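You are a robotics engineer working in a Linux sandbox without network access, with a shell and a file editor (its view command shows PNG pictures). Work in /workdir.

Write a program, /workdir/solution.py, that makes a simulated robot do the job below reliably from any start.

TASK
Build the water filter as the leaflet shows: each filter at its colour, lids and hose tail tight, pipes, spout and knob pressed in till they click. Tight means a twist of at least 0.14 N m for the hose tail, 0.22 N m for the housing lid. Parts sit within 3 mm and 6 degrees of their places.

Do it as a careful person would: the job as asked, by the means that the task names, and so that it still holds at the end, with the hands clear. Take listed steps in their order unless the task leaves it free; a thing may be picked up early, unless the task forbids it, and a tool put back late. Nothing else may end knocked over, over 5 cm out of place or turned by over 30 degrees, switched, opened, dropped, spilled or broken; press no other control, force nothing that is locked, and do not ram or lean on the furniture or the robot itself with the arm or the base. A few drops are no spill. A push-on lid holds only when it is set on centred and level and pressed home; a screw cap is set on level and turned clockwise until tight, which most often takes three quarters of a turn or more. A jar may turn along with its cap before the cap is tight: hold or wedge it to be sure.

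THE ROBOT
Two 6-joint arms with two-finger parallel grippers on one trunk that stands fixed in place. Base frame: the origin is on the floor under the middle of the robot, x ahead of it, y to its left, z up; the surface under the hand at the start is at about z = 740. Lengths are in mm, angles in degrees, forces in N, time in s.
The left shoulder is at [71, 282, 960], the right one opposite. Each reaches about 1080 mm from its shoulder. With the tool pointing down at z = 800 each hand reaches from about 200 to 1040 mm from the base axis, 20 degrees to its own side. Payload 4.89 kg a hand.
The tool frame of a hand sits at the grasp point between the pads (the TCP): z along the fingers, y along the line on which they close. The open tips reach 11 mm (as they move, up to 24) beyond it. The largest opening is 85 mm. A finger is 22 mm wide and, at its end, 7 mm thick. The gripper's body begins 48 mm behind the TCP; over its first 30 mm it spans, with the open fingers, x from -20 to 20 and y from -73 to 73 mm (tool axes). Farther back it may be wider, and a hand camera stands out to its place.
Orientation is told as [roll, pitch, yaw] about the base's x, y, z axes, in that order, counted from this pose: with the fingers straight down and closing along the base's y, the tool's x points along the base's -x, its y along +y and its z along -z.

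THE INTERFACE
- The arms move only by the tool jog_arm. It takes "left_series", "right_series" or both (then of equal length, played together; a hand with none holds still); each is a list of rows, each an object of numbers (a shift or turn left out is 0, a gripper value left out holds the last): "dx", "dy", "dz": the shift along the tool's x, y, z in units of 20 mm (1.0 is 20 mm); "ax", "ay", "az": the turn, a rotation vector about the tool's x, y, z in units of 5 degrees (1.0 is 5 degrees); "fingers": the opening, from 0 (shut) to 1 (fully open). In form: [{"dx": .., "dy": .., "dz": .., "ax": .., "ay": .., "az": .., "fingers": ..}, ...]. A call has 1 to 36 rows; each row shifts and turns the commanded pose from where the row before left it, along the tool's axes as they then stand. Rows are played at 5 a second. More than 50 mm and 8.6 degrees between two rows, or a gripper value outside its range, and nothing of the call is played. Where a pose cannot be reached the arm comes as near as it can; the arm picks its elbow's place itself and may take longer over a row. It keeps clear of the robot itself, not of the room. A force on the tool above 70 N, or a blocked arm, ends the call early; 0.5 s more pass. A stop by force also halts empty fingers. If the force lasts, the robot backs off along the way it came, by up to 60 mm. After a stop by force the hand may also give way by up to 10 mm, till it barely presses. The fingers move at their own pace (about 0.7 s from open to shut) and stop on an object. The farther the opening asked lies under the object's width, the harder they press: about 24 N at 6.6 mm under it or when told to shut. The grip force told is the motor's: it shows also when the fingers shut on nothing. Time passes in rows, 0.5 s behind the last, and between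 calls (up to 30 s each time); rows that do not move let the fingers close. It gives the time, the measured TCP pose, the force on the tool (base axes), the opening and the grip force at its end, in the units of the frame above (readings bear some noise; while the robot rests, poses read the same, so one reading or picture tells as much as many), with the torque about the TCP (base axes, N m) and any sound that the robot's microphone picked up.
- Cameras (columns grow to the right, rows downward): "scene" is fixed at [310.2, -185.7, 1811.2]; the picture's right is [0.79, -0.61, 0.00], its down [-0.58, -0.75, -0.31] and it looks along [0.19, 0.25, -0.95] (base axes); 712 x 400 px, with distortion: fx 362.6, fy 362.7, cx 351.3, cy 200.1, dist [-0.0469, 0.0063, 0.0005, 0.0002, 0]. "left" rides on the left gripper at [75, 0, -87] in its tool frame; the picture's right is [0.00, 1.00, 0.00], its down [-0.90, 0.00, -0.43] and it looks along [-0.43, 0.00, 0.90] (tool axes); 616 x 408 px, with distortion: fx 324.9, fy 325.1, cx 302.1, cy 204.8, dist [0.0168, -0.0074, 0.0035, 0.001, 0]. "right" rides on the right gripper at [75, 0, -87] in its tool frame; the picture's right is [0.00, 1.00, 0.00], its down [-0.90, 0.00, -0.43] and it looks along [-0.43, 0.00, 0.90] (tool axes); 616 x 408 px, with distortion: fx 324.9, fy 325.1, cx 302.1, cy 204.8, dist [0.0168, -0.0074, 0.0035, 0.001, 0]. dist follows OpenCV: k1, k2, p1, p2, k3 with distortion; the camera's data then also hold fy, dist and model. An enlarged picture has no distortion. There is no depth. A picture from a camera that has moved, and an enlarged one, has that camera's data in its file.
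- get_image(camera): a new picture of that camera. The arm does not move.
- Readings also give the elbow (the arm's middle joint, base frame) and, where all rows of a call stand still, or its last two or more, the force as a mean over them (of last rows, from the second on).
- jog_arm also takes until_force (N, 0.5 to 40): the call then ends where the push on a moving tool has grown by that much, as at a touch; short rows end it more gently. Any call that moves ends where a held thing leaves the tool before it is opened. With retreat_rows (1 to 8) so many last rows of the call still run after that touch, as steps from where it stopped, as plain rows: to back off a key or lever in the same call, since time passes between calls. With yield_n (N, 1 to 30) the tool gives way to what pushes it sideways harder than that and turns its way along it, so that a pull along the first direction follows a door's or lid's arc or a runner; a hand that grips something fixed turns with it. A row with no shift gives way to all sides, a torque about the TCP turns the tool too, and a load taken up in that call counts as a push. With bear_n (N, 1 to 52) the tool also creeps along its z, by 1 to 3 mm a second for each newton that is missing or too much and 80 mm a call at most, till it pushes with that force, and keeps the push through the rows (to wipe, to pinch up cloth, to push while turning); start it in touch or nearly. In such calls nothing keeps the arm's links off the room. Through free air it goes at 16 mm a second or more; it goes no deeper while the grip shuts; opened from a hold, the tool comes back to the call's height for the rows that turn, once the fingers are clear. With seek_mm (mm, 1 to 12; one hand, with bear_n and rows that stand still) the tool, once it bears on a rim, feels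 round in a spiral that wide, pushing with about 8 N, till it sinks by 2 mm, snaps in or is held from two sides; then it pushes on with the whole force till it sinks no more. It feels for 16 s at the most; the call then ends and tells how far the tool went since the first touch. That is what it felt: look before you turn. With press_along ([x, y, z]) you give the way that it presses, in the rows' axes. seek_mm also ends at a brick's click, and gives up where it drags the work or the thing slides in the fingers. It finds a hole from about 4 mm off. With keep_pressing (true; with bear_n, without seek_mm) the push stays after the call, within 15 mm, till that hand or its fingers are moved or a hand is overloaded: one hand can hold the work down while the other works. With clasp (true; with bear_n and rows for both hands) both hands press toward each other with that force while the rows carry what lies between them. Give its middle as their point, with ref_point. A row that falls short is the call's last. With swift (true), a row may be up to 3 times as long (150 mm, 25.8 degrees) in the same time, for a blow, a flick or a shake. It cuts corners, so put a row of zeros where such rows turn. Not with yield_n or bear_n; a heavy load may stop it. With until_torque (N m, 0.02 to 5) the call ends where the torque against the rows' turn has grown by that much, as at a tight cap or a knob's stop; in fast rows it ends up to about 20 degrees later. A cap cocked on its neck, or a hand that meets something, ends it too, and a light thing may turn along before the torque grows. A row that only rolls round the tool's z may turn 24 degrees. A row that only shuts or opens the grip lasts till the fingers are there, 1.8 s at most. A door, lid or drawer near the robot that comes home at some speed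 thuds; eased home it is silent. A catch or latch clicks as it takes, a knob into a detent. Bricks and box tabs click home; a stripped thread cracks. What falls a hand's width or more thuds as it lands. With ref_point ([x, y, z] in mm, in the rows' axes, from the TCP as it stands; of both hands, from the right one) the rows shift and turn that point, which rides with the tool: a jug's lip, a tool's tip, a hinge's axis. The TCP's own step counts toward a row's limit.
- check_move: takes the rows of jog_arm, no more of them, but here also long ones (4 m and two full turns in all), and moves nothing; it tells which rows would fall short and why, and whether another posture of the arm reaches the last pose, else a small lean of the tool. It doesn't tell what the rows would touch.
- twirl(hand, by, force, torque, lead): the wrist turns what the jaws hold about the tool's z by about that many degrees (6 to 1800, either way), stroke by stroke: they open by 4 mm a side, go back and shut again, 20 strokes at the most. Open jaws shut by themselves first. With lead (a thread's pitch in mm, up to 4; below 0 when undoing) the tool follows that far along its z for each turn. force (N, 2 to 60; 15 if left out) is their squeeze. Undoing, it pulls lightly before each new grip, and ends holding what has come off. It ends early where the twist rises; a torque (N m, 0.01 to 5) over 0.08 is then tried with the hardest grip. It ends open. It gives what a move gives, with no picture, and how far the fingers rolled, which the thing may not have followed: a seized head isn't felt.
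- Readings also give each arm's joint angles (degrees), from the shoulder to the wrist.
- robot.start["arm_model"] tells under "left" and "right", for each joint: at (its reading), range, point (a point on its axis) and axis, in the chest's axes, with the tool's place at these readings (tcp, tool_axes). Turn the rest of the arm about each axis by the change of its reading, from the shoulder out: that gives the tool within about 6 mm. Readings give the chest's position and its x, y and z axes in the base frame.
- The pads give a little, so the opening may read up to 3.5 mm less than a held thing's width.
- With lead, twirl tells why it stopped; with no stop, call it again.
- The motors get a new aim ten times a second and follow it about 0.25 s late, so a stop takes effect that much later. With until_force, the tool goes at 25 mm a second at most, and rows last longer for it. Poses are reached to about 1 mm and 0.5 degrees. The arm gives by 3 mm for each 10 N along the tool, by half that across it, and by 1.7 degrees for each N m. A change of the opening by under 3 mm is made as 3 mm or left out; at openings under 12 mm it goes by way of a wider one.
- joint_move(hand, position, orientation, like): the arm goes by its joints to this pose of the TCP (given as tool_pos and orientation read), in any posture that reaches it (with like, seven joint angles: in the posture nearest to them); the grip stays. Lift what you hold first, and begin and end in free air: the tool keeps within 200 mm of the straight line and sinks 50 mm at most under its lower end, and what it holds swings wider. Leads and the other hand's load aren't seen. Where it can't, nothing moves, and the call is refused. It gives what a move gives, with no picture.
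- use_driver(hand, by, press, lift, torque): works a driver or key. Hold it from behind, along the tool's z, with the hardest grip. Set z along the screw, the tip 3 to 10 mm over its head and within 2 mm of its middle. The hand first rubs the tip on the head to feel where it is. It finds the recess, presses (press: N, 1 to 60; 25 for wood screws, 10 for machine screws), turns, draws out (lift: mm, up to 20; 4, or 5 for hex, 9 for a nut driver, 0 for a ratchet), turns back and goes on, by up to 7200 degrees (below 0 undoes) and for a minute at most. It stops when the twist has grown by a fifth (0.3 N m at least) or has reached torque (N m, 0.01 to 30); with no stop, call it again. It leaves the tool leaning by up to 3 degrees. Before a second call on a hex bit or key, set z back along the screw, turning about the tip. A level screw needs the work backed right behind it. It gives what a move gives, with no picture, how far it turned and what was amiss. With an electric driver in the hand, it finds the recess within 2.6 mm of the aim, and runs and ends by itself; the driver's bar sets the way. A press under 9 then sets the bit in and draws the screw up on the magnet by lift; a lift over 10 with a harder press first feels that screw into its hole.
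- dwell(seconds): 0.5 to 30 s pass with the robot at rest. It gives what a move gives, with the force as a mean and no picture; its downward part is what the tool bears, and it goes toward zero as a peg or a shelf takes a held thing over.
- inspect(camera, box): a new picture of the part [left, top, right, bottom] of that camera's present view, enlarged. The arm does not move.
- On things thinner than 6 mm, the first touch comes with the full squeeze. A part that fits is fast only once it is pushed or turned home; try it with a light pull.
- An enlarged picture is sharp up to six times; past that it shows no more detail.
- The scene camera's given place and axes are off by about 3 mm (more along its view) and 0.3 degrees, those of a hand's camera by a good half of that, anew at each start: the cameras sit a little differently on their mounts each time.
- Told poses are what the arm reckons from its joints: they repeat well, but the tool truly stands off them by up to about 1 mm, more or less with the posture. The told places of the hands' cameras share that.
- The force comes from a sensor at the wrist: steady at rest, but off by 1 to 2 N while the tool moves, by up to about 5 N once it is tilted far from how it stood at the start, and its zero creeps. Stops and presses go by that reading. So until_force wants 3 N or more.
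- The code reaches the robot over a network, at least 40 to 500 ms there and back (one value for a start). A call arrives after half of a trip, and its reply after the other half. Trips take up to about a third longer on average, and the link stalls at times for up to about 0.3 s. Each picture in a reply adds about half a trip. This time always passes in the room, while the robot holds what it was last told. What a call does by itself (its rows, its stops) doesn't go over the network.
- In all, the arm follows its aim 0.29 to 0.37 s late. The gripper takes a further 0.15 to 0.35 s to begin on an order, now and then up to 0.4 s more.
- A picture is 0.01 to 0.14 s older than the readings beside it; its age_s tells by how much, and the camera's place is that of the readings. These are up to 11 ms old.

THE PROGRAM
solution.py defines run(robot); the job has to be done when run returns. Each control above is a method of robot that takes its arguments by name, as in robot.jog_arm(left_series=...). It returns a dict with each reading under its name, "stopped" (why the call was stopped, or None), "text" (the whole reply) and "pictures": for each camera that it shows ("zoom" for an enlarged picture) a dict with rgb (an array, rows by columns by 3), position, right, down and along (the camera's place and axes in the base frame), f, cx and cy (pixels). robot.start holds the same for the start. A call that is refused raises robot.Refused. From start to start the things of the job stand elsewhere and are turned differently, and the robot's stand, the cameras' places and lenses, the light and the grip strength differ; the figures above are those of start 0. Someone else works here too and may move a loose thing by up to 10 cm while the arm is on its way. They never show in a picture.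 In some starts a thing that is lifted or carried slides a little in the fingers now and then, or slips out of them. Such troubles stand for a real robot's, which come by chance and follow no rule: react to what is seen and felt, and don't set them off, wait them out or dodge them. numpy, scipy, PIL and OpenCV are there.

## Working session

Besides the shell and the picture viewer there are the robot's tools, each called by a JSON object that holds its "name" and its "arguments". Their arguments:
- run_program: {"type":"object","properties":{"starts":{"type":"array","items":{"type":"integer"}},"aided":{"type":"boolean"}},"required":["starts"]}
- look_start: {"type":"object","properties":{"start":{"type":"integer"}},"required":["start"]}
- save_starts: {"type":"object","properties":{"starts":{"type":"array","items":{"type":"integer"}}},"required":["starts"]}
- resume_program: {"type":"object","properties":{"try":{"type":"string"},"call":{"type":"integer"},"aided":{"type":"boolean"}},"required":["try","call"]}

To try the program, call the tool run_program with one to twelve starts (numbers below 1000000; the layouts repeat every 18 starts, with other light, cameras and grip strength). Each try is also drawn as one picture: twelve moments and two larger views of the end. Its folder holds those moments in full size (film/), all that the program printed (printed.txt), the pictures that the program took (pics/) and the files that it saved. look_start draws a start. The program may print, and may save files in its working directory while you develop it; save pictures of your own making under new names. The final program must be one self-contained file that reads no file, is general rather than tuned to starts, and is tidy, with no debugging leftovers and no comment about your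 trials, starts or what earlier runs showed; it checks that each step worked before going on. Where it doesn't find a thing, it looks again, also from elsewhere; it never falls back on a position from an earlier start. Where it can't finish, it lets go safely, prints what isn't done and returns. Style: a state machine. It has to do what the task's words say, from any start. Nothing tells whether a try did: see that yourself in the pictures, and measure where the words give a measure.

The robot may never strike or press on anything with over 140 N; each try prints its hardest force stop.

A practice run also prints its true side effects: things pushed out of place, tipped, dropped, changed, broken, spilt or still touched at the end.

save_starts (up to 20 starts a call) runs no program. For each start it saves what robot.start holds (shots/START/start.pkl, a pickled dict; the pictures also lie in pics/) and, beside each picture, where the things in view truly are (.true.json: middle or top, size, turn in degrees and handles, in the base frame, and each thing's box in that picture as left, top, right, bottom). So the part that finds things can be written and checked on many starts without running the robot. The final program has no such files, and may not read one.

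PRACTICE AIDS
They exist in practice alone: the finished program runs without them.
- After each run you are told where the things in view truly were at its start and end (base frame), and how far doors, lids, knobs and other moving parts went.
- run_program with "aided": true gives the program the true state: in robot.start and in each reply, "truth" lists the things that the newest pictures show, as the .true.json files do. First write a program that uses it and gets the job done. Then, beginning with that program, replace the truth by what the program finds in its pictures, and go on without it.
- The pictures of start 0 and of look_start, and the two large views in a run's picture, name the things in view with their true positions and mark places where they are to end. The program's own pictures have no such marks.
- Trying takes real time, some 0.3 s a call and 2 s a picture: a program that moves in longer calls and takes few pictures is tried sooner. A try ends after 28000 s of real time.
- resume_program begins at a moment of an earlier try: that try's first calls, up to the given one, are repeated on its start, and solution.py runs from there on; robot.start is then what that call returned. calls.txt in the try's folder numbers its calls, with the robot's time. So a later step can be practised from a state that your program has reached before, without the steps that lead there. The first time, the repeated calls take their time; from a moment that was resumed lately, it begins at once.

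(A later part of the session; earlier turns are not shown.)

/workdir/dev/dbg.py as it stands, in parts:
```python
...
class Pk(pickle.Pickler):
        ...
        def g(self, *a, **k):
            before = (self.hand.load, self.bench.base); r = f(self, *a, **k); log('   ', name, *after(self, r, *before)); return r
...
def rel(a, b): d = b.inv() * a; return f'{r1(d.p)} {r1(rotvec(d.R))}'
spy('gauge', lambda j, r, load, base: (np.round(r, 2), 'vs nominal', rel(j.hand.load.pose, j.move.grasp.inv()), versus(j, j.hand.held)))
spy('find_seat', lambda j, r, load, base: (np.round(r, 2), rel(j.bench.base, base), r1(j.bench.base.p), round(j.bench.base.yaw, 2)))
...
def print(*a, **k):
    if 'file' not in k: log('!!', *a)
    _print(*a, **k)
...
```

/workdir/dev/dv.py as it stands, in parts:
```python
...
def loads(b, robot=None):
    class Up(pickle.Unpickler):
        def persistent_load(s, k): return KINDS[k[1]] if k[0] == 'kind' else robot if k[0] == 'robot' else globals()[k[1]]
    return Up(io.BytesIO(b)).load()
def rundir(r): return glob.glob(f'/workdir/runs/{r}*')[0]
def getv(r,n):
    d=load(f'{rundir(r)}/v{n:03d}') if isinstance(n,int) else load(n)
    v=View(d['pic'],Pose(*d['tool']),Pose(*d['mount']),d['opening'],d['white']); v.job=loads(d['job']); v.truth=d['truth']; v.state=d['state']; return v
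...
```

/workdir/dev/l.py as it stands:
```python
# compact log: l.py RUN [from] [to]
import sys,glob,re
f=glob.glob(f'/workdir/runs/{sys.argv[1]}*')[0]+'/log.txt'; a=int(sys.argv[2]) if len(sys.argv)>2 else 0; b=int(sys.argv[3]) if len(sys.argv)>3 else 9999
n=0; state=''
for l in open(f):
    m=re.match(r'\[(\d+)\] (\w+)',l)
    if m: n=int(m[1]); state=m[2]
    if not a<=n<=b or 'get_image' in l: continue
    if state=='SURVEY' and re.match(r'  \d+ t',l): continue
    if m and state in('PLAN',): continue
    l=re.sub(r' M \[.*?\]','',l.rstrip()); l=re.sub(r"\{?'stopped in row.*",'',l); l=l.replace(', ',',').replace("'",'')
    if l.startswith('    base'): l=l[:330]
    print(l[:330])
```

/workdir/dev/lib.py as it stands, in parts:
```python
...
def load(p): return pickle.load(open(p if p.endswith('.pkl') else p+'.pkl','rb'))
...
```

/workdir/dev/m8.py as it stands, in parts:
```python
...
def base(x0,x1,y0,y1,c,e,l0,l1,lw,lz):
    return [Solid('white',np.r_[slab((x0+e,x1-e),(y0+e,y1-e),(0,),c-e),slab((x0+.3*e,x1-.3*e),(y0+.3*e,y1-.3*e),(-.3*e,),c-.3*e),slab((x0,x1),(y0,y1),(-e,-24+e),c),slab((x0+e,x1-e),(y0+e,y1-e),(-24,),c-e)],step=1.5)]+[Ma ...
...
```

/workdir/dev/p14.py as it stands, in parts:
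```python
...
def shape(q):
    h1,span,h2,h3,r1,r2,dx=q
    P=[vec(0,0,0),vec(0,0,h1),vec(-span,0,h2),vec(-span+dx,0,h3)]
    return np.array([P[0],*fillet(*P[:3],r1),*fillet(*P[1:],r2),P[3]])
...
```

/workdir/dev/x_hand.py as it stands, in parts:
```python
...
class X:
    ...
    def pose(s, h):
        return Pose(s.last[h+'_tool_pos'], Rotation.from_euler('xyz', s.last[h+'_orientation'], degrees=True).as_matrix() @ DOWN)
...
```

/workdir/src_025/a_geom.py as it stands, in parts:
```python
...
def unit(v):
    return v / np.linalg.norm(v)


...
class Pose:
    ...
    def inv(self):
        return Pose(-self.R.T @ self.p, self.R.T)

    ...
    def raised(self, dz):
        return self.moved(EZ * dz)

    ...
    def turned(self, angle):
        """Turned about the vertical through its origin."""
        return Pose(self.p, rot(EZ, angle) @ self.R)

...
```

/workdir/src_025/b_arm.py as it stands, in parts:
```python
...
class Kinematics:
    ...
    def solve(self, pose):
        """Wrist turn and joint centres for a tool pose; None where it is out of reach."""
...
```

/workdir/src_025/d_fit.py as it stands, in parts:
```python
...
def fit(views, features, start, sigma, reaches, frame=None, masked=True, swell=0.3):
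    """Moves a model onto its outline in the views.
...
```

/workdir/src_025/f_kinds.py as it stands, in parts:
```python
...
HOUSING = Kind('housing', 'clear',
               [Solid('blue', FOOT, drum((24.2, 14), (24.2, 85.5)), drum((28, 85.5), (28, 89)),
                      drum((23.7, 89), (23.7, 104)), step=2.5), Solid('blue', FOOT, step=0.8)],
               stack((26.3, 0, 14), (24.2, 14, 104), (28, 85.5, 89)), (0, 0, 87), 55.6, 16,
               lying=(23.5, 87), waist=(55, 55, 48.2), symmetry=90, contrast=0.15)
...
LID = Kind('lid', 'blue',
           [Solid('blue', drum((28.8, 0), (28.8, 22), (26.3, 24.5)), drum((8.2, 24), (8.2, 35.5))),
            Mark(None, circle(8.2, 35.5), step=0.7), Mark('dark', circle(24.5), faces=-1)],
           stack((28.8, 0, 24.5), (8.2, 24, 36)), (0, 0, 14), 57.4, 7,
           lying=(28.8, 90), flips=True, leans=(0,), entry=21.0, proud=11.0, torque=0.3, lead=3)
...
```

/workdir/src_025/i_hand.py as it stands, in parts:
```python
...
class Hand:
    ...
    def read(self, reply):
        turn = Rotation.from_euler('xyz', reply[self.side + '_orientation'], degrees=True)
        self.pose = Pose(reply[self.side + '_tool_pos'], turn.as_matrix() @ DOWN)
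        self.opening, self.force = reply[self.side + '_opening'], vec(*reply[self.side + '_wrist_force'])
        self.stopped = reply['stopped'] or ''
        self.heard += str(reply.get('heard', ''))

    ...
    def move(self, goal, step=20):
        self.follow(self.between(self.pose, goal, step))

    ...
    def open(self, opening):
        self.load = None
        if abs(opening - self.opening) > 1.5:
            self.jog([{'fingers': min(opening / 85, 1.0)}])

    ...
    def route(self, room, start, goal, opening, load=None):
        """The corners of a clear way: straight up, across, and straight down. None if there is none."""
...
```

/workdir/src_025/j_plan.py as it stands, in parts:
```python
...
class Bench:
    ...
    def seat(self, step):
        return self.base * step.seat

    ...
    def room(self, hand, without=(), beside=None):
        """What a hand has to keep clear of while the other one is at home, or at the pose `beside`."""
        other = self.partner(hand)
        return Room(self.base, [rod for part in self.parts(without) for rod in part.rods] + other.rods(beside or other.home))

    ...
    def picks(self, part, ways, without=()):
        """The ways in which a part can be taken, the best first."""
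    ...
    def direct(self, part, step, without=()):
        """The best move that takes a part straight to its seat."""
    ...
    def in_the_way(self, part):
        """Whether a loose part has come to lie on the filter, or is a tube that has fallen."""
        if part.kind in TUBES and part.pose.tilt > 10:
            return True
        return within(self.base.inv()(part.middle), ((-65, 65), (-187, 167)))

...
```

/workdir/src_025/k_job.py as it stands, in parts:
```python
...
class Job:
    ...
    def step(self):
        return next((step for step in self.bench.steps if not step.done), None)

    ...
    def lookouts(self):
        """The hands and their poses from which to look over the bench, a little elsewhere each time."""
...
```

```bash
cd /workdir; grep -h "DROP\|fallen" runs/026_start3{25,26,31,36,39,27}/log.txt | cut -c1-110 | awk '!s[$0]++' | head -70; grep -n -m1 -B22 -A8 "fell short" runs/026_start326/log.txt | cut -c1-170 | sed 's/ F \[.*M \[[^]]*\]//'
```

```text
    DROP drip cup at [-90.0, -129.7, 56.3]
    fallen drip cup 0.97 [-90.3, -130.7, -0.4] tilt 31 err [-0.2, -0.5, -0.7] tilt 30.8/31
    DROP knob at [-32.3, 142.1, 49.8]
    fallen knob 1.28 [-32.1, 142.0, 12.6] tilt 1 err [-1.9, -0.6, 0.2] tilt 0.9/0
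    DROP lid at [-7.8, -111.1, 145.2]
    fallen lid 0.92 [-52.9, -262.3, -17.9] tilt 176 err [-0.5, -1.0, -11.8] tilt 176.0/0
    DROP spout at [32.4, -379.6, 218.6]
    fallen spout 0.77 [-70.8, -556.1, -16.7] tilt 94 
    fallen spout 0.71 [-69.8, -559.0, -32.7] tilt 91 
    fallen spout 0.75 [-76.0, -50.5, 13.7] tilt 91 
    fallen spout 0.66 [-68.3, -561.9, -26.9] tilt 89 
    fallen spout 0.69 [-72.9, -567.6, -29.4] tilt 90 
    fallen spout 0.73 [-77.1, -59.8, 15.4] tilt 91 
    fallen spout 0.70 [-70.9, -558.6, -27.0] tilt 90 
    fallen spout 0.73 [-76.2, -65.2, 16.1] tilt 91 
    fallen spout 0.75 [-75.9, -58.5, 13.5] tilt 90 
    fallen spout 0.75 [-73.0, -565.8, -25.8] tilt 90 
    fallen spout 0.75 [-76.5, -4.1, 14.8] tilt 90 
    fallen spout 0.78 [-65.4, -560.6, -25.3] tilt 90 
    fallen hose tail 1.24 [-97.3, 90.4, -14.1] tilt 111 err [-1.0, 0.8, -2.5] tilt 110.7/111
    DROP housing at [0.4, -0.3, 185.1]
    fallen housing 0.85 [-3.8, 0.3, 49.6] tilt 4 err [-4.6, 0.6, 10.7] tilt 3.8/0
    DROP housing at [-0.3, 0.3, 128.3]
    fallen housing 0.88 [-1.2, 1.3, 47.6] tilt 2 err [-0.8, 0.1, 10.3] tilt 2.1/0
    fallen housing 0.90 [-167.3, -397.5, 1.6] tilt 153 err [-168.3, -398.0, -35.5] tilt 153.3/0
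    fallen housing 0.89 [-71.5, -340.3, 3.9] tilt 151 err [-75.6, -340.6, -33.4] tilt 151.0/0
    fallen housing 0.91 [-3.0, -1.3, 50.7] tilt 2 err [-2.5, -2.2, 13.0] tilt 1.6/0
    fallen housing 0.83 [-68.9, -342.2, 2.1] tilt 157 err [-50.7, -342.2, -25.3] tilt 157.3/61
    fallen housing 0.99 [-26.5, 4.9, 25.7] tilt 75 err [-0.0, -1.0, 0.8] tilt 75.0/74
    fallen lid 0.99 [-70.4, -351.5, -7.7] tilt 48 err [-5.0, -2.2, -0.9] tilt 48.1/0
    DROP sediment filter at [-5.7, 108.1, 224.0]
    fallen sediment filter 0.41 [-10.5, 600.2, 136.9] tilt 79 err [565.0, 159.3, 891.2] tilt 78.9/90
    fallen sediment filter 0.54 [-11.9, 603.2, 133.6] tilt 68 err [562.6, 162.0, 888.1] tilt 68.4/90
    fallen sediment filter 0.40 [-3.1, 601.3, 132.1] tilt 43 err [571.7, 160.9, 886.6] tilt 43.1/90
    fallen sediment filter 0.50 [-18.2, 592.0, 162.6] tilt 122 err [557.0, 151.4, 917.6] tilt 122.0/90
    fallen sediment filter 0.49 [7.7, 604.6, 144.6] tilt 112 err [583.0, 163.9, 898.9] tilt 112.4/90
    fallen sediment filter 0.38 [-13.2, 610.1, 143.1] tilt 89 err [561.4, 169.5, 897.9] tilt 88.6/90
    fallen sediment filter 0.51 [-6.7, 597.8, 138.2] tilt 101 err [568.5, 157.0, 892.7] tilt 100.9/90
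    fallen sediment filter 0.44 [4.2, 624.0, 134.4] tilt 128 err [578.8, 183.2, 889.0] tilt 127.8/90
    fallen sediment filter 0.44 [-15.2, 604.3, 136.8] tilt 87 err [559.2, 163.5, 891.0] tilt 87.5/90
    fallen sediment filter 0.42 [-10.6, 600.0, 130.8] tilt 91 err [563.6, 159.0, 885.3] tilt 91.3/90
    fallen sediment filter 0.34 [-5.2, 601.2, 137.3] tilt 81 err [570.2, 160.2, 891.4] tilt 81.1/90
    fallen sediment filter 0.55 [-7.5, 602.8, 142.3] tilt 114 err [568.1, 161.7, 896.4] tilt 114.0/90
    fallen housing 1.18 [-164.1, 320.6, 31.0] tilt 1 err [-0.7, -0.1, 3.0] tilt 0.6/0
    DROP carbon filter at [-0.9, 0.8, 223.9]
    fallen carbon filter 1.15 [-1.1, 1.0, 51.6] tilt 1 err [-0.7, 0.4, -0.0] tilt 0.9/0
    fallen carbon filter 1.21 [-1.0, 1.1, 52.1] tilt 1 err [-0.7, 0.6, 0.5] tilt 0.8/0
    fallen carbon filter 1.18 [-0.9, 0.9, 51.9] tilt 1 err [-1.0, 1.4, 0.8] tilt 1.1/0
    fallen carbon filter 1.16 [-1.1, 0.5, 51.1] tilt 1 err [-0.8, -0.0, -0.1] tilt 0.6/0
    fallen carbon filter 1.20 [-0.9, 0.7, 51.5] tilt 0 err [-0.9, 0.3, 0.4] tilt 0.3/0
    fallen carbon filter 1.19 [-0.7, 1.5, 52.0] tilt 2 err [-0.4, 1.0, 0.6] tilt 2.0/0
    fallen carbon filter 1.21 [-0.4, 1.7, 51.6] tilt 2 err [-0.0, 1.1, -0.1] tilt 1.5/0
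    fallen carbon filter 1.14 [-0.7, 0.7, 51.9] tilt 1 err [-0.2, 1.2, 0.2] tilt 0.7/0
    fallen carbon filter 1.26 [-0.7, 0.8, 51.1] tilt 0 err [-0.3, 0.2, -0.6] tilt 0.0/0
    fallen carbon filter 1.18 [-0.6, 1.4, 51.8] tilt 1 err [-0.3, 0.8, 0.2] tilt 0.7/0
    DROP knob at [-31.5, 142.1, 48.5]
    fallen knob 1.33 [-32.4, 142.4, 12.8] tilt 4 err [1.1, 1.0, -0.1] tilt 3.7/0
    DROP seal at [-149.9, 139.7, 119.0]
    fallen seal 1.27 [-165.5, -272.3, -13.9] tilt 1 err [0.7, 0.4, -0.7] tilt 1.1/0
    DROP lid at [-0.3, 0.2, 135.0]
    fallen lid 1.30 [-0.2, 0.3, 103.0] tilt 1 err [0.4, -0.0, -0.4] tilt 1.4/0
    fallen lid 1.29 [-0.2, 0.0, 103.1] tilt 2 err [0.5, 1.0, -0.2] tilt 1.8/0
    fallen lid 1.34 [-0.1, -0.1, 103.6] tilt 1 err [0.5, 0.5, 0.1] tilt 1.0/0
313-[197] APPROACH housing right spin 30 lean 0 cost 0.1 drop 0.0 seat from [829.1, 20.4, 823.6] to [830.2, 20.3, 759.1]
314-  198 t445.7 r 1  [673.0, -383.5, 1088.1] [-0.1, -0.1, 0.0] op 70.0 0.2  
315-  199 t449.0 r 13  [829.6, 20.5, 932.2] [-0.2, 0.2, 30.1] op 70.0   
316-  200 get_image right
317-    sight 0.56 [-0.9, -1.1, -0.0] [-0.0, 0.0, 4.4] err [-2.8, -0.7, 11.5] tilt 0.0/0
318-!! Trouble: the housing is not where it was.
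319-[200] RECOVER 
320-  201 t450.5 r 1  [829.7, 19.9, 932.3] [-0.1, 0.2, 30.0] op 84.0   
321-  202 t451.9 r 5  [828.5, 19.3, 981.0] [-0.2, -0.3, 30.0] op 84.0 0.1  
322-[202] SURVEY 
323-  203 t454.2 r 7  [676.5, 50.1, 1089.2] [0.0, -0.1, 0.2] op 84.0 0.1  
324-  204 get_image right
325-  205 t456.0 r 5  [683.1, -81.2, 1089.5] [0.1, 0.0, -0.3] op 84.0   
326-  206 get_image right
327-  207 t457.7 r 4  [757.4, -78.8, 1087.7] [-0.1, 0.2, 0.2] op 84.0 0.1  
328-  208 get_image right
329-  209 t459.8 r 6  [809.0, -249.6, 1089.7] [0.0, 0.2, 0.2] op 84.0   
330-  210 get_image right
331-  211 t461.8 r 6  [683.7, -319.6, 1088.3] [0.2, -0.1, -0.3] op 84.0 0.1  
332-  212 get_image right
333-  213 t464.9 r 11  [330.1, -399.8, 1099.0] [0.0, -0.3, 0.3] op 84.0 0.1  
334-  214 t469.2 l 17  [846.7, 113.1, 1077.4] [0.1, -0.1, 0.1] op 85.1   
335:!! Trouble: the left hand did not arrive: it fell short.
336-    base [830.2, 20.3, 773.1] 0.27 [('sedi', -41, 252, 0), ('carb', -119, 234, 0), ('mine', -1, 331, 0), ('lid', -71, -350, 0), ('lid', -62, -252, 0), ('lid', -225, -
337-[214] RECOVER 
338-[214] SURVEY 
339-  215 t470.7 l 3  [846.5, 110.9, 1078.6] [-0.2, -0.2, 0.1] op 85.1 0.1  
340-!! Trouble: the left hand did not arrive: it fell short.
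341-    base [830.2, 20.3, 773.1] 0.27 [('sedi', -41, 252, 0), ('carb', -119, 234, 0), ('mine', -1, 331, 0), ('lid', -71, -350, 0), ('lid', -62, -252, 0), ('lid', -225, -
342-[215] RECOVER 
343-[215] SURVEY 
```

```bash
cd /workdir; grep -n "214\|215\|216" runs/026_start326/calls.txt | cut -c1-600 | head -5; cat dev/dv.py | cut -c1-200; sed -n 215,222p runs/026_start326/calls.txt | cut -c1-300
```

```text
116:116 214.8 s jog_arm
117:117 216.1 s jog_arm
214:214 469.2 s jog_arm
215:215 470.7 s jog_arm
216:216 472.0 s jog_arm
exec(open('/workdir/dev/lib.py').read())
import io,time
KINDS = {k.name: k for k in (*FILTERS, LID, KNOB, TAIL, SEAL, CUP, HOUSING, PIPE, SPOUT)}
TN = {'housing': 'filter housing', 'lid': 'housing lid', 'knob': 'flow knob', 'seal': 'housing seal'}
def loads(b, robot=None):
    class Up(pickle.Unpickler):
        def persistent_load(s, k): return KINDS[k[1]] if k[0] == 'kind' else robot if k[0] == 'robot' else globals()[k[1]]
    return Up(io.BytesIO(b)).load()
def rundir(r): return glob.glob(f'/workdir/runs/{r}*')[0]
def getv(r,n):
    d=load(f'{rundir(r)}/v{n:03d}') if isinstance(n,int) else load(n)
    v=View(d['pic'],Pose(*d['tool']),Pose(*d['mount']),d['opening'],d['white']); v.job=loads(d['job']); v.truth=d['truth']; v.state=d['state']; return v
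def allv(r): return [(int(f[-7:-4]),getv(r,f)) for f in sorted(glob.glob(f'{rundir(r)}/v*.pkl'))]
def crop(v,items,size=None,px=400,gain=1.25):
    """items: [(pose, features, colour)]"""
    pts=np.vstack([v.project(p(f.edges(p.inv()(v.camera.p))[0])) for p,fs,c in items[:1] for f in fs])
    c=(pts.min(0)+pts.max(0))/2; half=size/2 if size else np.ptp(pts,axis=0).max()*0.62+6; k=px/2/half
    M=np.array([[k,0,px/2-k*c[0]],[0,k,px/2-k*c[1]]]); im=cv2.warpAffine(v.rgb,M,(px,px),flags=cv2.INTER_CUBIC)*gain
    for p,fs,col in items:
        if col is None: continue
        for f in fs:
            q=f.edges(p.inv()(v.camera.p))[0]
            if len(q):
                for u in v.project(p(q))@M[:,:2].T+M[:,2]:
                    x,y=int(round(u[0])),int(round(u[1]))
                    if 0<=x<px-1 and 0<=y<px-1: im[y:y+2,x:x+2]=col
    return np.ascontiguousarray(im[::-1,::-1])
def tag(im,t): cv2.putText(im,str(t),(4,16),0,.5,(255,255,0),1); return im
CY,MG=(0,255,255),(255,0,255)
215 470.7 s jog_arm
216 472.0 s jog_arm
217 473.3 s jog_arm
218 474.6 s jog_arm
219 476.1 s jog_arm
220 477.6 s jog_arm
221 479.1 s jog_arm
222 480.5 s jog_arm
```

```bash
cd /workdir; cat > dev/u1.py <<'E'
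exec(open('/workdir/dev/dv.py').read())
n,now,b=pickle.load(open(rundir('026_start326')+'/s215_survey.pkl','rb')); j=loads(b)
h=j.hands[0]
for hand,goal in j.lookouts():
    if hand is h:
        way=h.route(j.bench.room(h,beside=j.hands[1].pose),h.pose,goal,85)
        s=h.arm.solve(goal)
        print(goal.p.round(), s is not None, way and (way[-1].p.round(), len(way)))
        if s:
            sh,up,el,fo,kn,wr=s[1]; a=unit(el-h.arm.origin); b_=unit(kn-el); print('  bend',np.degrees(np.arccos(a@b_)))
print(h.pose.p, h.arm.solve(h.pose) is not None, h.arm.upper,h.arm.fore,h.arm.origin, h.arm.length)
E
python3 dev/u1.py; python3 dev/l.py 026_start326 213 219 | cut -c1-200;  grep -n -B3 "fell short" runs/026_start3{31,39}/log.txt | cut -c1-190 | sed 's/ F \[.*M \[[^]]*\]//' | grep " t[0-9]"
```

```text
[ 847.  111. 1089.] False (array([ 847.,  111., 1059.]), 2)
[ 914.  141. 1089.] False None
[ 694.  140. 1089.] True (array([ 694.,  140., 1089.]), 12)
  bend 66.61479707518991
[ 682.  200. 1089.] True (array([ 682.,  200., 1089.]), 14)
  bend 73.25154130701658
[ 773.  271. 1089.] True (array([ 773.,  271., 1089.]), 13)
  bend 58.595727941212175
[ 866.  451. 1089.] True (array([ 866.,  451., 1089.]), 24)
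  bend 35.53605026622036
[ 681.  480. 1089.] True (array([ 681.,  480., 1089.]), 28)
  bend 79.79515680312122
[ 846.5  110.9 1078.6] False 424.9648445709323 392.0099483532991 [ 60.  420.1 959.9] 242.0099200000001
[214] RECOVER
[214] SURVEY
!! Trouble: the left hand did not arrive: it fell short.
    base [830.2,20.3,773.1] 0.27 [(sedi,-41,252,0),(carb,-119,234,0),(mine,-1,331,0),(lid,-71,-350,0),(lid,-62,-252,0),(lid,-225,-389,15),(seal,-165,-188,0),(seal,-166,-272,0),(seal,-149,166,0),(hous,
[215] RECOVER
[215] SURVEY
!! Trouble: the left hand did not arrive: it fell short.
    base [830.2,20.3,773.1] 0.27 [(sedi,-41,252,0),(carb,-119,234,0),(mine,-1,331,0),(lid,-71,-350,0),(lid,-62,-252,0),(lid,-225,-389,15),(seal,-165,-188,0),(seal,-166,-272,0),(seal,-149,166,0),(hous,
[216] RECOVER
[216] SURVEY
!! Trouble: the left hand did not arrive: it fell short.
    base [830.2,20.3,773.1] 0.27 [(sedi,-41,252,0),(carb,-119,234,0),(mine,-1,331,0),(lid,-71,-350,0),(lid,-62,-252,0),(lid,-225,-389,15),(seal,-165,-188,0),(seal,-166,-272,0),(seal,-149,166,0),(hous,
[217] RECOVER
[217] SURVEY
!! Trouble: the left hand did not arrive: it fell short.
    base [830.2,20.3,773.1] 0.27 [(sedi,-41,252,0),(carb,-119,234,0),(mine,-1,331,0),(lid,-71,-350,0),(lid,-62,-252,0),(lid,-225,-389,15),(seal,-165,-188,0),(seal,-166,-272,0),(seal,-149,166,0),(hous,
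[218] RECOVER
[218] SURVEY
!! Trouble: the left hand did not arrive: it fell short.
    base [830.2,20.3,773.1] 0.27 [(sedi,-41,252,0),(carb,-119,234,0),(mine,-1,331,0),(lid,-71,-350,0),(lid,-62,-252,0),(lid,-225,-389,15),(seal,-165,-188,0),(seal,-166,-272,0),(seal,-149,166,0),(hous,
[219] RECOVER
[219] SURVEY
!! Trouble: the left hand did not arrive: it fell short.
    base [830.2,20.3,773.1] 0.27 [(sedi,-41,252,0),(carb,-119,234,0),(mine,-1,331,0),(lid,-71,-350,0),(lid,-62,-252,0),(lid,-225,-389,15),(seal,-165,-188,0),(seal,-166,-272,0),(seal,-149,166,0),(hous,
runs/026_start331/log.txt-574-  361 t887.8 l 23  [634.8, 17.3, 890.8] [0.0, -2.2, -45.5] op 54.9 34.7  
runs/026_start331/log.txt-578-  362 t893.1 l 22  [546.0, 368.0, 861.0] [0.7, -0.8, 38.5] op 54.3 33.8  
runs/026_start339/log.txt-558-  352 t730.9 l 1  [730.9, -79.5, 950.1] [0.3, 0.6, 4.4] op 84.8 0.1  
runs/026_start339/log.txt-559-  353 t732.9 l 5  [761.0, -48.5, 1083.8] [-0.1, -0.4, -0.1] op 84.8 0.1  
runs/026_start339/log.txt-692-  452 t921.2 r 7  [330.1, -399.5, 1100.4] [-0.4, 0.2, -0.4] op 84.8   
runs/026_start339/log.txt-693-  453 t925.6 l 18  [744.6, -76.3, 1076.9] [-0.1, -0.1, -0.1] op 85.2   
runs/026_start339/log.txt-779-  515 t1033.0 l 1  [730.3, -78.7, 950.2] [0.3, 0.1, -86.6] op 84.8   
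runs/026_start339/log.txt-780-  516 t1036.8 l 15  [774.1, -43.0, 1064.3] [-0.1, -0.1, -0.1] op 84.8   
```

```bash
cd /workdir; python3 dev/sum.py 026_start331 | sed -n 5,16p | cut -c1-330; python3 dev/sum.py 026_start327 | grep " lid " | cut -c1-330;  python3 dev/sum.py 026_start339 | grep " hous " | cut -c1-230; python3 dev/sum.py 026_start336 | grep " hous " | cut -c1-230; python3 - <<'E'
import cv2,glob,numpy as np
f=sorted(glob.glob('/workdir/runs/026_start325/film/*'))[-1]; a=cv2.imread(f); print(a.shape)
h,w=a.shape[:2]; cv2.imwrite('/workdir/dev/v.png',cv2.resize(a[int(h*.05):int(h*.7),int(w*.4):int(w*.9)],None,fx=1.6*712/w,fy=1.6*712/w,interpolation=cv2.INTER_CUBIC))
E
```

```text
[66] hose r0 S1.19 G0.85(0.2,-1.0,0.2) G0.81(0.2,-1.0,0.4) B0.98 S3.9 C0.92(0.3,-0.1,-0.1,t0.8)
[83] hous l0 S1.19 G0.82(1.0,0.9,-0.1) G0.56(1.7,-0.7,-0.6) B1.0 R0.6 C0.39(0.0,-0.2,1.2,t1.0)
[99] hous l0 S0.88 G0.5(-0.3,-1.1,0.1) !! Trouble: (injected) the housing slipped out of the finger
[135] hous r0 S0.68 !! Trouble: the housing is not where it was.
[163] hous l0 S0.66 G0.28(-0.5,-0.0,0.4) G0.28(-0.5,-0.0,0.4) B1.0 SEEK G0.37(-0.5,-0.0,0.4) B1.0 G0.42(-1.6,-2.2,1.2) B1.0 SEEK G0.43(-4.0,-3.6,2.9) B1.0 G0.45(-4.0,-4.8,2.9) B1.0 SEEK G0.47(-1.4,-5.1,1.2) B1.0 G0.54(-1.4,-8.6,1.1) B1.0 G0.53(-0.5,-8.9,0.6) B1.0 !! Trouble: the housing does not go in. G0.53(-0.5,-8.8,0.5) R-3.4
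[229] hous r0 S0.70 G0.36(0.3,-0.1,-0.1) G0.26(0.3,-0.1,-0.1) B0.91 SEEK G0.26(0.3,-0.1,-0.1) B0.93 SEEK G0.24(0.3,-0.1,-0.1) B0.87 SEEK G0.28(0.3,-0.1,-0.1) B0.92 !! Trouble: the housing does not go in. G0.34(0.3,-0.1,-0.1) R-0.7
[287] hous l0 S0.69 G0.23(-1.0,-0.9,0.2) G0.25(-1.0,-0.9,0.2) B1.0 G0.22(-1.0,-0.9,0.2) B1.0 G0.19(-1.0,-0.9,0.2) B0.99 SEEK G0.18(-1.0,-0.9,0.2) B0.99 SEEK G0.1(-1.0,-0.9,0.2) B1.0 SEEK G0.32(-1.0,-0.9,0.2) B1.0 !! Trouble: the housing does not go in. G0.15(-1.0,-0.9,0.2) R2.9
[351] hous l0 S1.21 G0.64(-1.5,0.0,0.8) !! Trouble: the left hand did not arrive: it fell short. !! Trouble: the left hand did not arrive: it fell short.
[389] hous r20~ S1.15 G0.54(1.2,0.2,-0.4) G0.72(0.3,-0.8,0.4) R-1.5
[403] hous r0 S0.95 G0.8(0.3,-2.0,0.2) G0.53(0.2,-2.0,0.3) B0.79 SEEK R-2.4 C0.43(-0.0,0.1,-1.1,t0.8)
[419] hous l0 S1.21 G0.75(-0.2,0.4,0.2) G0.46(-0.0,-1.2,0.1) B0.97 R-0.9 C0.39(0.0,-0.1,0.1,t0.9)
[435] sedi l0 S1.35 G0.86(0.2,0.0,-0.6) G0.9(-0.2,0.0,-0.3) B1.0 R8.6 C0.76(0.2,0.4,-0.4,t1.2)
[316] lid r0 S1.17 G0.76(-0.4,0.9,0.9) G0.74(-0.4,0.5,0.9) B1.0 S7.6 C0.87(0.2,-0.0,0.2,t0.6)
[334] lid r0 S1.21 G0.79(-0.6,0.8,0.8) !! Trouble: (injected) the lid slipped out of the fingers.
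[369] lid l0 S1.24 G0.89(0.4,0.3,-0.3) G0.9(0.3,0.4,-0.4) B0.96 SEEK G0.83(-0.3,1.5,2.2) B1.0 SEEK G0.93(-0.8,2.8,4.6) B0.97 SEEK G0.74(-1.2,3.9,6.7) B0.97 !! Trouble: the lid does not go in. G0.74(-1.3,3.8,7.3) R2.1
[427] lid r0 S1.29 G0.9(-0.3,0.1,0.3) G0.9(-0.2,0.2,0.1) B1.0 SEEK G0.89(-0.5,0.8,1.1) B1.0 SEEK G0.92(-0.5,1.6,1.0) B0.99 SEEK G0.96(-0.5,2.5,1.0) B1.0 !! Trouble: the lid does not go in. G0.93(-0.6,2.5,1.1) R1.0
[485] lid l0 S1.21 G0.82(0.6,-0.1,-0.9) G0.88(0.7,-0.1,-1.2) B0.96 SEEK G0.89(0.5,1.1,-0.4) B0.96 SEEK G0.91(-0.0,2.2,2.0) B0.96 SEEK S7.8 C0.88(0.1,-0.1,0.7,t0.9)
[519] lid r0 S1.21 G0.77(-0.6,1.7,0.8) G0.86(-0.3,0.9,-0.9) B1.0 S7.2 C0.90(0.1,-0.1,0.6,t0.8)
[99] hous l0 S1.29 G0.78(-0.6,0.8,0.2) G0.49(-0.2,-0.5,-0.1) B1.0 R0.1 C0.33(0.0,-0.0,0.3,t0.5)
[114] hous l0 S0.00 !! Trouble: the housing is not where it was.
[142] hous r0 S1.23 G0.75(-0.3,0.6,0.3) G0.48(-0.6,-0.9,0.5) B0.95 R0.1 C0.38(0.0,0.1,4.5,t0.0) !! The housing stands too high; setting it in again.
[157] hous r0 S0.83 G0.44(-0.7,-1.1,0.4) G0.44(-0.8,-4.4,0.5) B0.98 G0.46(0.0,-4.5,-0.0) B1.0 R0.1 C0.35(0.1,0.1,0.4,t0.5)
[173] hous l0 S1.31 G0.79(0.0,0.5,0.2) G0.44(-0.1,-1.6,0.3) B1.0 R0.3 C0.34(0.1,-0.1,3.5,t0.2) !! The housing stands too high; setting it in again.
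[189] hous l0 S0.74 G0.41(-0.5,-4.4,0.5) G0.4(-0.5,-4.4,0.5) B0.96 SEEK R-3.9 C0.41(0.0,-0.0,-0.1,t0.3)
[86] hous l0 S1.13 G0.62(-1.1,0.6,0.5) G0.54(-0.4,-1.7,-0.0) B1.0 R-0.3 C0.33(0.1,0.0,-0.2,t0.8)
[101] hous l0 S1.19 G0.66(-0.4,-0.3,0.6) G0.36(-0.4,-0.3,0.6) B1.0 R1.2 C0.36(0.1,-0.2,0.6,t1.3)
[115] hous l0 S1.27 G0.81(-0.4,0.1,0.4) G0.51(-0.0,-2.0,0.1) B0.99 R-1.0 C0.32(0.1,-0.0,4.0,t0.5) !! The housing stands too high; setting it in again.
[129] hous l0 S0.75 G0.46(-0.4,-4.5,-0.1) G0.45(-0.4,-4.8,-0.1) B1.0 SEEK R-0.8 C0.36(0.0,-0.2,2.1,t1.1)
(400, 640, 3)
```

View /workdir/dev/v.png

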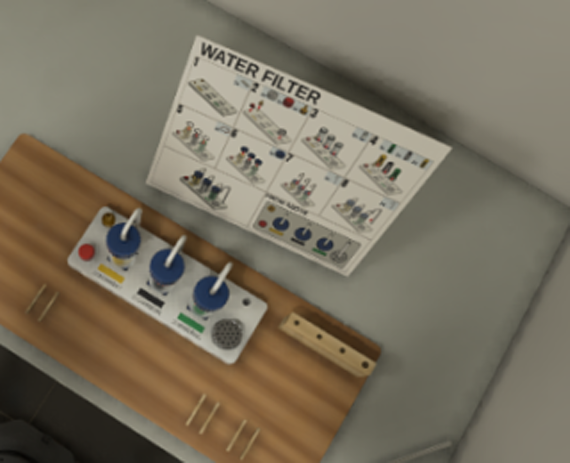

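```bash
cd /workdir; grep -n "APPROACH lid" runs/026_start327/log.txt | cut -c1-140; python3 dev/l.py 026_start331 358 363 | cut -c1-150; cat > dev/u2.py <<'E'
exec(open('/workdir/dev/dv.py').read())
n,now,b=pickle.load(open(rundir('026_start327')+'/s369_plan.pkl','rb')); j=loads(b); B=j.bench
for p in B.loose:
    if p.kind is LID:
        print(B.base.inv()(p.middle).round(), round(p.pose.tilt,1), B.in_the_way(p), len(B.picks(p,LID.seating)), B.direct(p,j.step) is not None)
print(j.step.seat.p)
# housing check: seated against +14 and empty seats
import collections
res=[]
for d in sorted(glob.glob('/workdir/runs/025*'))+sorted(glob.glob('/workdir/runs/026*')):
    for f in sorted(glob.glob(d+'/s*_check.pkl')):
        n,now,b=pickle.load(open(f,'rb')); j=loads(b)
        if j.move.part.kind is not HOUSING: continue
        v=getv(None,f'{d}/v{n+1:03d}.pkl'); g=j.move.goal
        F=lambda s,sig=(0.6,0.6,6,2,2,0): fit([v],HOUSING.outline,s,sig,(5,4,2.5,1.5,1))
        a=F(g); c=max((F(g.raised(14).turned(y),(2,2,0.5,1,1,10)) for y in (0,30,60)),key=lambda e:e[1])
        e=[F(j.bench.seat(s))[1] for s in j.bench.steps if s.kind is HOUSING and not s.done and s is not j.move.step][:1]
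        res.append((a[1],a[0].p[2]-g.p[2],c[1],e[0] if e else np.nan))
res=np.array(res); print(len(res)); print(np.nanpercentile(res,[0,5,50,95,100],axis=0).round(2)); print(np.sort(res[:,0]-res[:,2]).round(2)[:12])
E
python3 dev/u2.py
```

```text
525:[316] APPROACH lid right spin 330 lean 0 cost 0.9 drop 0.0 seat from [394.4, -435.0, 769.0] to [580.6, 5.0, 853.6]
557:[334] APPROACH lid right spin 345 lean 0 cost 0.9 drop 0.0 seat from [511.3, -328.8, 768.4] to [580.6, -79.9, 853.6]
605:[369] APPROACH lid left spin 345 lean 0 cost 1.6 drop 0.0 seat from [581.4, -79.0, 876.6] to [581.6, -79.3, 852.8]
698:[427] APPROACH lid right spin 15 lean 0 cost 1.6 drop 0.0 seat from [581.5, -79.0, 876.8] to [581.6, -79.1, 853.0]
791:[485] APPROACH lid left spin 345 lean 0 cost 1.4 drop 0.0 seat from [581.5, -79.5, 877.1] to [581.6, -79.4, 852.8]
849:[519] APPROACH lid right spin 15 lean 0 cost 4.9 drop 0.0 seat from [510.8, -430.4, 767.6] to [581.4, -164.5, 852.9]
[360] CARRY gap 21.3 off [-82.7,346.3]
  361 t887.8 l 23  [634.8,17.3,890.8] [0.0,-2.2,-45.5] F [5.8,-2.1,32.4] op 54.9 34.7
!! Trouble: the left hand did not arrive: it fell short.
[361] RECOVER gap 39.5 off [5.8,-2.8]
[361] CARRY gap 49.0 off [87.1,-349.6]
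  362 t893.1 l 22  [546.0,368.0,861.0] [0.7,-0.8,38.5] F [-0.2,-0.1,-1.2] op 54.3 33.8
!! Trouble: the left hand did not arrive: it fell short.
[362] RECOVER gap 19.2 off [-4.4,3.0]
  363 t895.1 l 6 {until_force: 5} [545.6,368.1,831.8] [0.7,-0.8,38.5] F [0.0,0.1,-0.8] op 54.3 33.3
  364 t896.8 l 1  [545.7,368.2,831.8] [0.7,-0.8,38.5] F [-0.2,0.0,0.0] op 68.4 0.1
  365 t898.6 l 5  [545.3,366.4,901.8] [0.7,-0.8,38.5] F [-0.6,0.1,-1.3] op 68.4 0.1
[ -72. -351.   -5.] 0.0 False 10 True
[ -0.   0. 103.] 1.4 True 45 True
[ 0.   0.  79.3]
73
[[ 0.3  -1.07  0.21  0.02]
 [ 0.31 -0.49  0.22  0.02]
 [ 0.36  0.42  0.27  0.04]
 [ 0.43  2.26  0.34  0.07]
 [ 0.58  4.51  0.38  0.07]]
[-0.03  0.01  0.02  0.02  0.03  0.03  0.03  0.03  0.03  0.03  0.04  0.04]
```

```bash
cd /workdir; python3 dev/l.py 026_start327 370 383 | cut -c1-165 | sed 's/vs nominal//' ; python3 dev/l.py 026_start327 494 503 | cut -c1-165 | grep -v "find_seat\|gauge"
```

```text
[372] GRASP
  373 t807.7 l 1  [580.0,-78.5,940.9] [0.4,-1.3,-23.5] F [0.5,0.0,1.3] op 72.1
  374 t810.8 l 12 {until_force: 6} [580.5,-79.7,885.6] [0.4,-1.3,-23.0] F [-0.3,0.8,1.1] op 72.1 0.2
  375 t813.0 l 1  [580.4,-79.6,885.9] [0.4,-1.3,-23.0] F [-0.4,0.9,1.3] op 58.1 28.4
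  376 t814.3 l 3  [580.2,-80.2,915.3] [0.4,-1.3,-23.0] F [-0.2,0.4,-2.1] op 58.1 29.0
    gauge 0.89  [0.4,-0.1,0.3] [-0.1,-0.3,-0.0] err [-0.3,-0.3,0.0] tilt 1.7/0
[377] CARRY gap 36.4 off [-0.4,-1.1]
  378 t816.6 l 6  [581.4,-78.6,908.8] [0.2,0.0,-30.1] F [0.6,0.8,-1.2] op 58.1 28.5
[378] AIM gap 29.9 off [0.2,0.6]
    gauge 0.9  [0.3,-0.1,0.4] [-0.1,-0.4,-0.0] err [0.6,0.3,-0.4] tilt 0.5/1
    find_seat 0.96 [-0.4,-0.2,0.1] [0.0,0.0,0.1] [581.2,-79.4,773.6] 0.21
  380 t817.9 l 1  [581.7,-79.7,908.3] [-0.1,0.4,-29.6] F [0.1,0.2,-1.6] op 58.1 28.2
[380] LOWER gap 29.5 off [0.7,-0.4]
  381 t820.0 l 14 {until_force: 5} [581.9,-79.8,899.3] [-0.1,0.4,-29.6] F [0.3,-0.3,-1.5] op 58.1 29.0 row 7: TOUCH 
  382 t837.3 l 3 {bear_n: 8,seek_mm: 4,press_along: [-0.0069812602979615525,0.0017452858334771773,0.9999741076557991]} [587.9,-79.5,897.0] [-0.7,0.3,-28.4] F [-0.8,-
[382] RETRY gap 18.2 off [6.8,-0.4]
  383 t838.5 l 2  [588.0,-79.6,905.0] [-0.1,0.2,-28.4] F [0.2,-0.5,-2.2] op 58.1 28.3
  384 t839.5 l 1  [580.8,-78.8,908.8] [0.2,0.5,-29.6] F [0.4,-0.7,-1.7] op 58.1 28.9
[494] AIM gap 30.9 off [0.3,-0.5]
  496 t1081.5 l 1  [580.5,-79.4,909.1] [0.1,1.2,-29.9] F [0.1,-0.3,-2.8] op 58.1 29.2
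[496] LOWER gap 29.8 off [-0.4,0.1]
  497 t1083.4 l 14 {until_force: 5} [580.6,-79.2,899.8] [0.1,1.3,-29.9] F [0.1,0.0,-1.5] op 58.1 29.2 row 6: TOUCH 
  498 t1100.8 l 3 {bear_n: 8,seek_mm: 4,press_along: [-0.022687333572781358,-0.001744879134648096,0.9997410866280143]} [580.9,-77.8,898.2] [-0.5,1.0,-30.0] F [-1.6,-
[498] RETRY gap 18.9 off [-0.0,1.4]
  499 t1102.0 l 2  [580.5,-76.5,905.5] [0.2,1.0,-30.4] F [-0.1,-0.5,-2.5] op 58.1 28.6
  500 t1103.0 l 1  [581.2,-78.9,909.7] [-0.2,1.3,-29.7] F [0.0,-0.3,-2.1] op 58.1 28.4
[500] AIM gap 30.4 off [0.2,0.5]
  502 t1104.2 l 1  [581.1,-79.9,908.0] [0.5,0.6,-29.7] F [0.1,-0.4,-2.0] op 58.1 28.5
[502] LOWER gap 29.9 off [0.2,-0.3]
  503 t1106.3 l 14 {until_force: 5} [581.3,-79.9,898.9] [0.5,0.6,-29.7] F [0.9,-0.7,-1.6] op 58.1 28.6 row 7: TOUCH 
  504 t1123.6 l 3 {bear_n: 8,seek_mm: 4,press_along: [-0.010471784116245792,-0.008726057016895676,0.9999070945174657]} [585.6,-80.0,897.2] [-0.2,0.4,-30.2] F [1.1,0.
```

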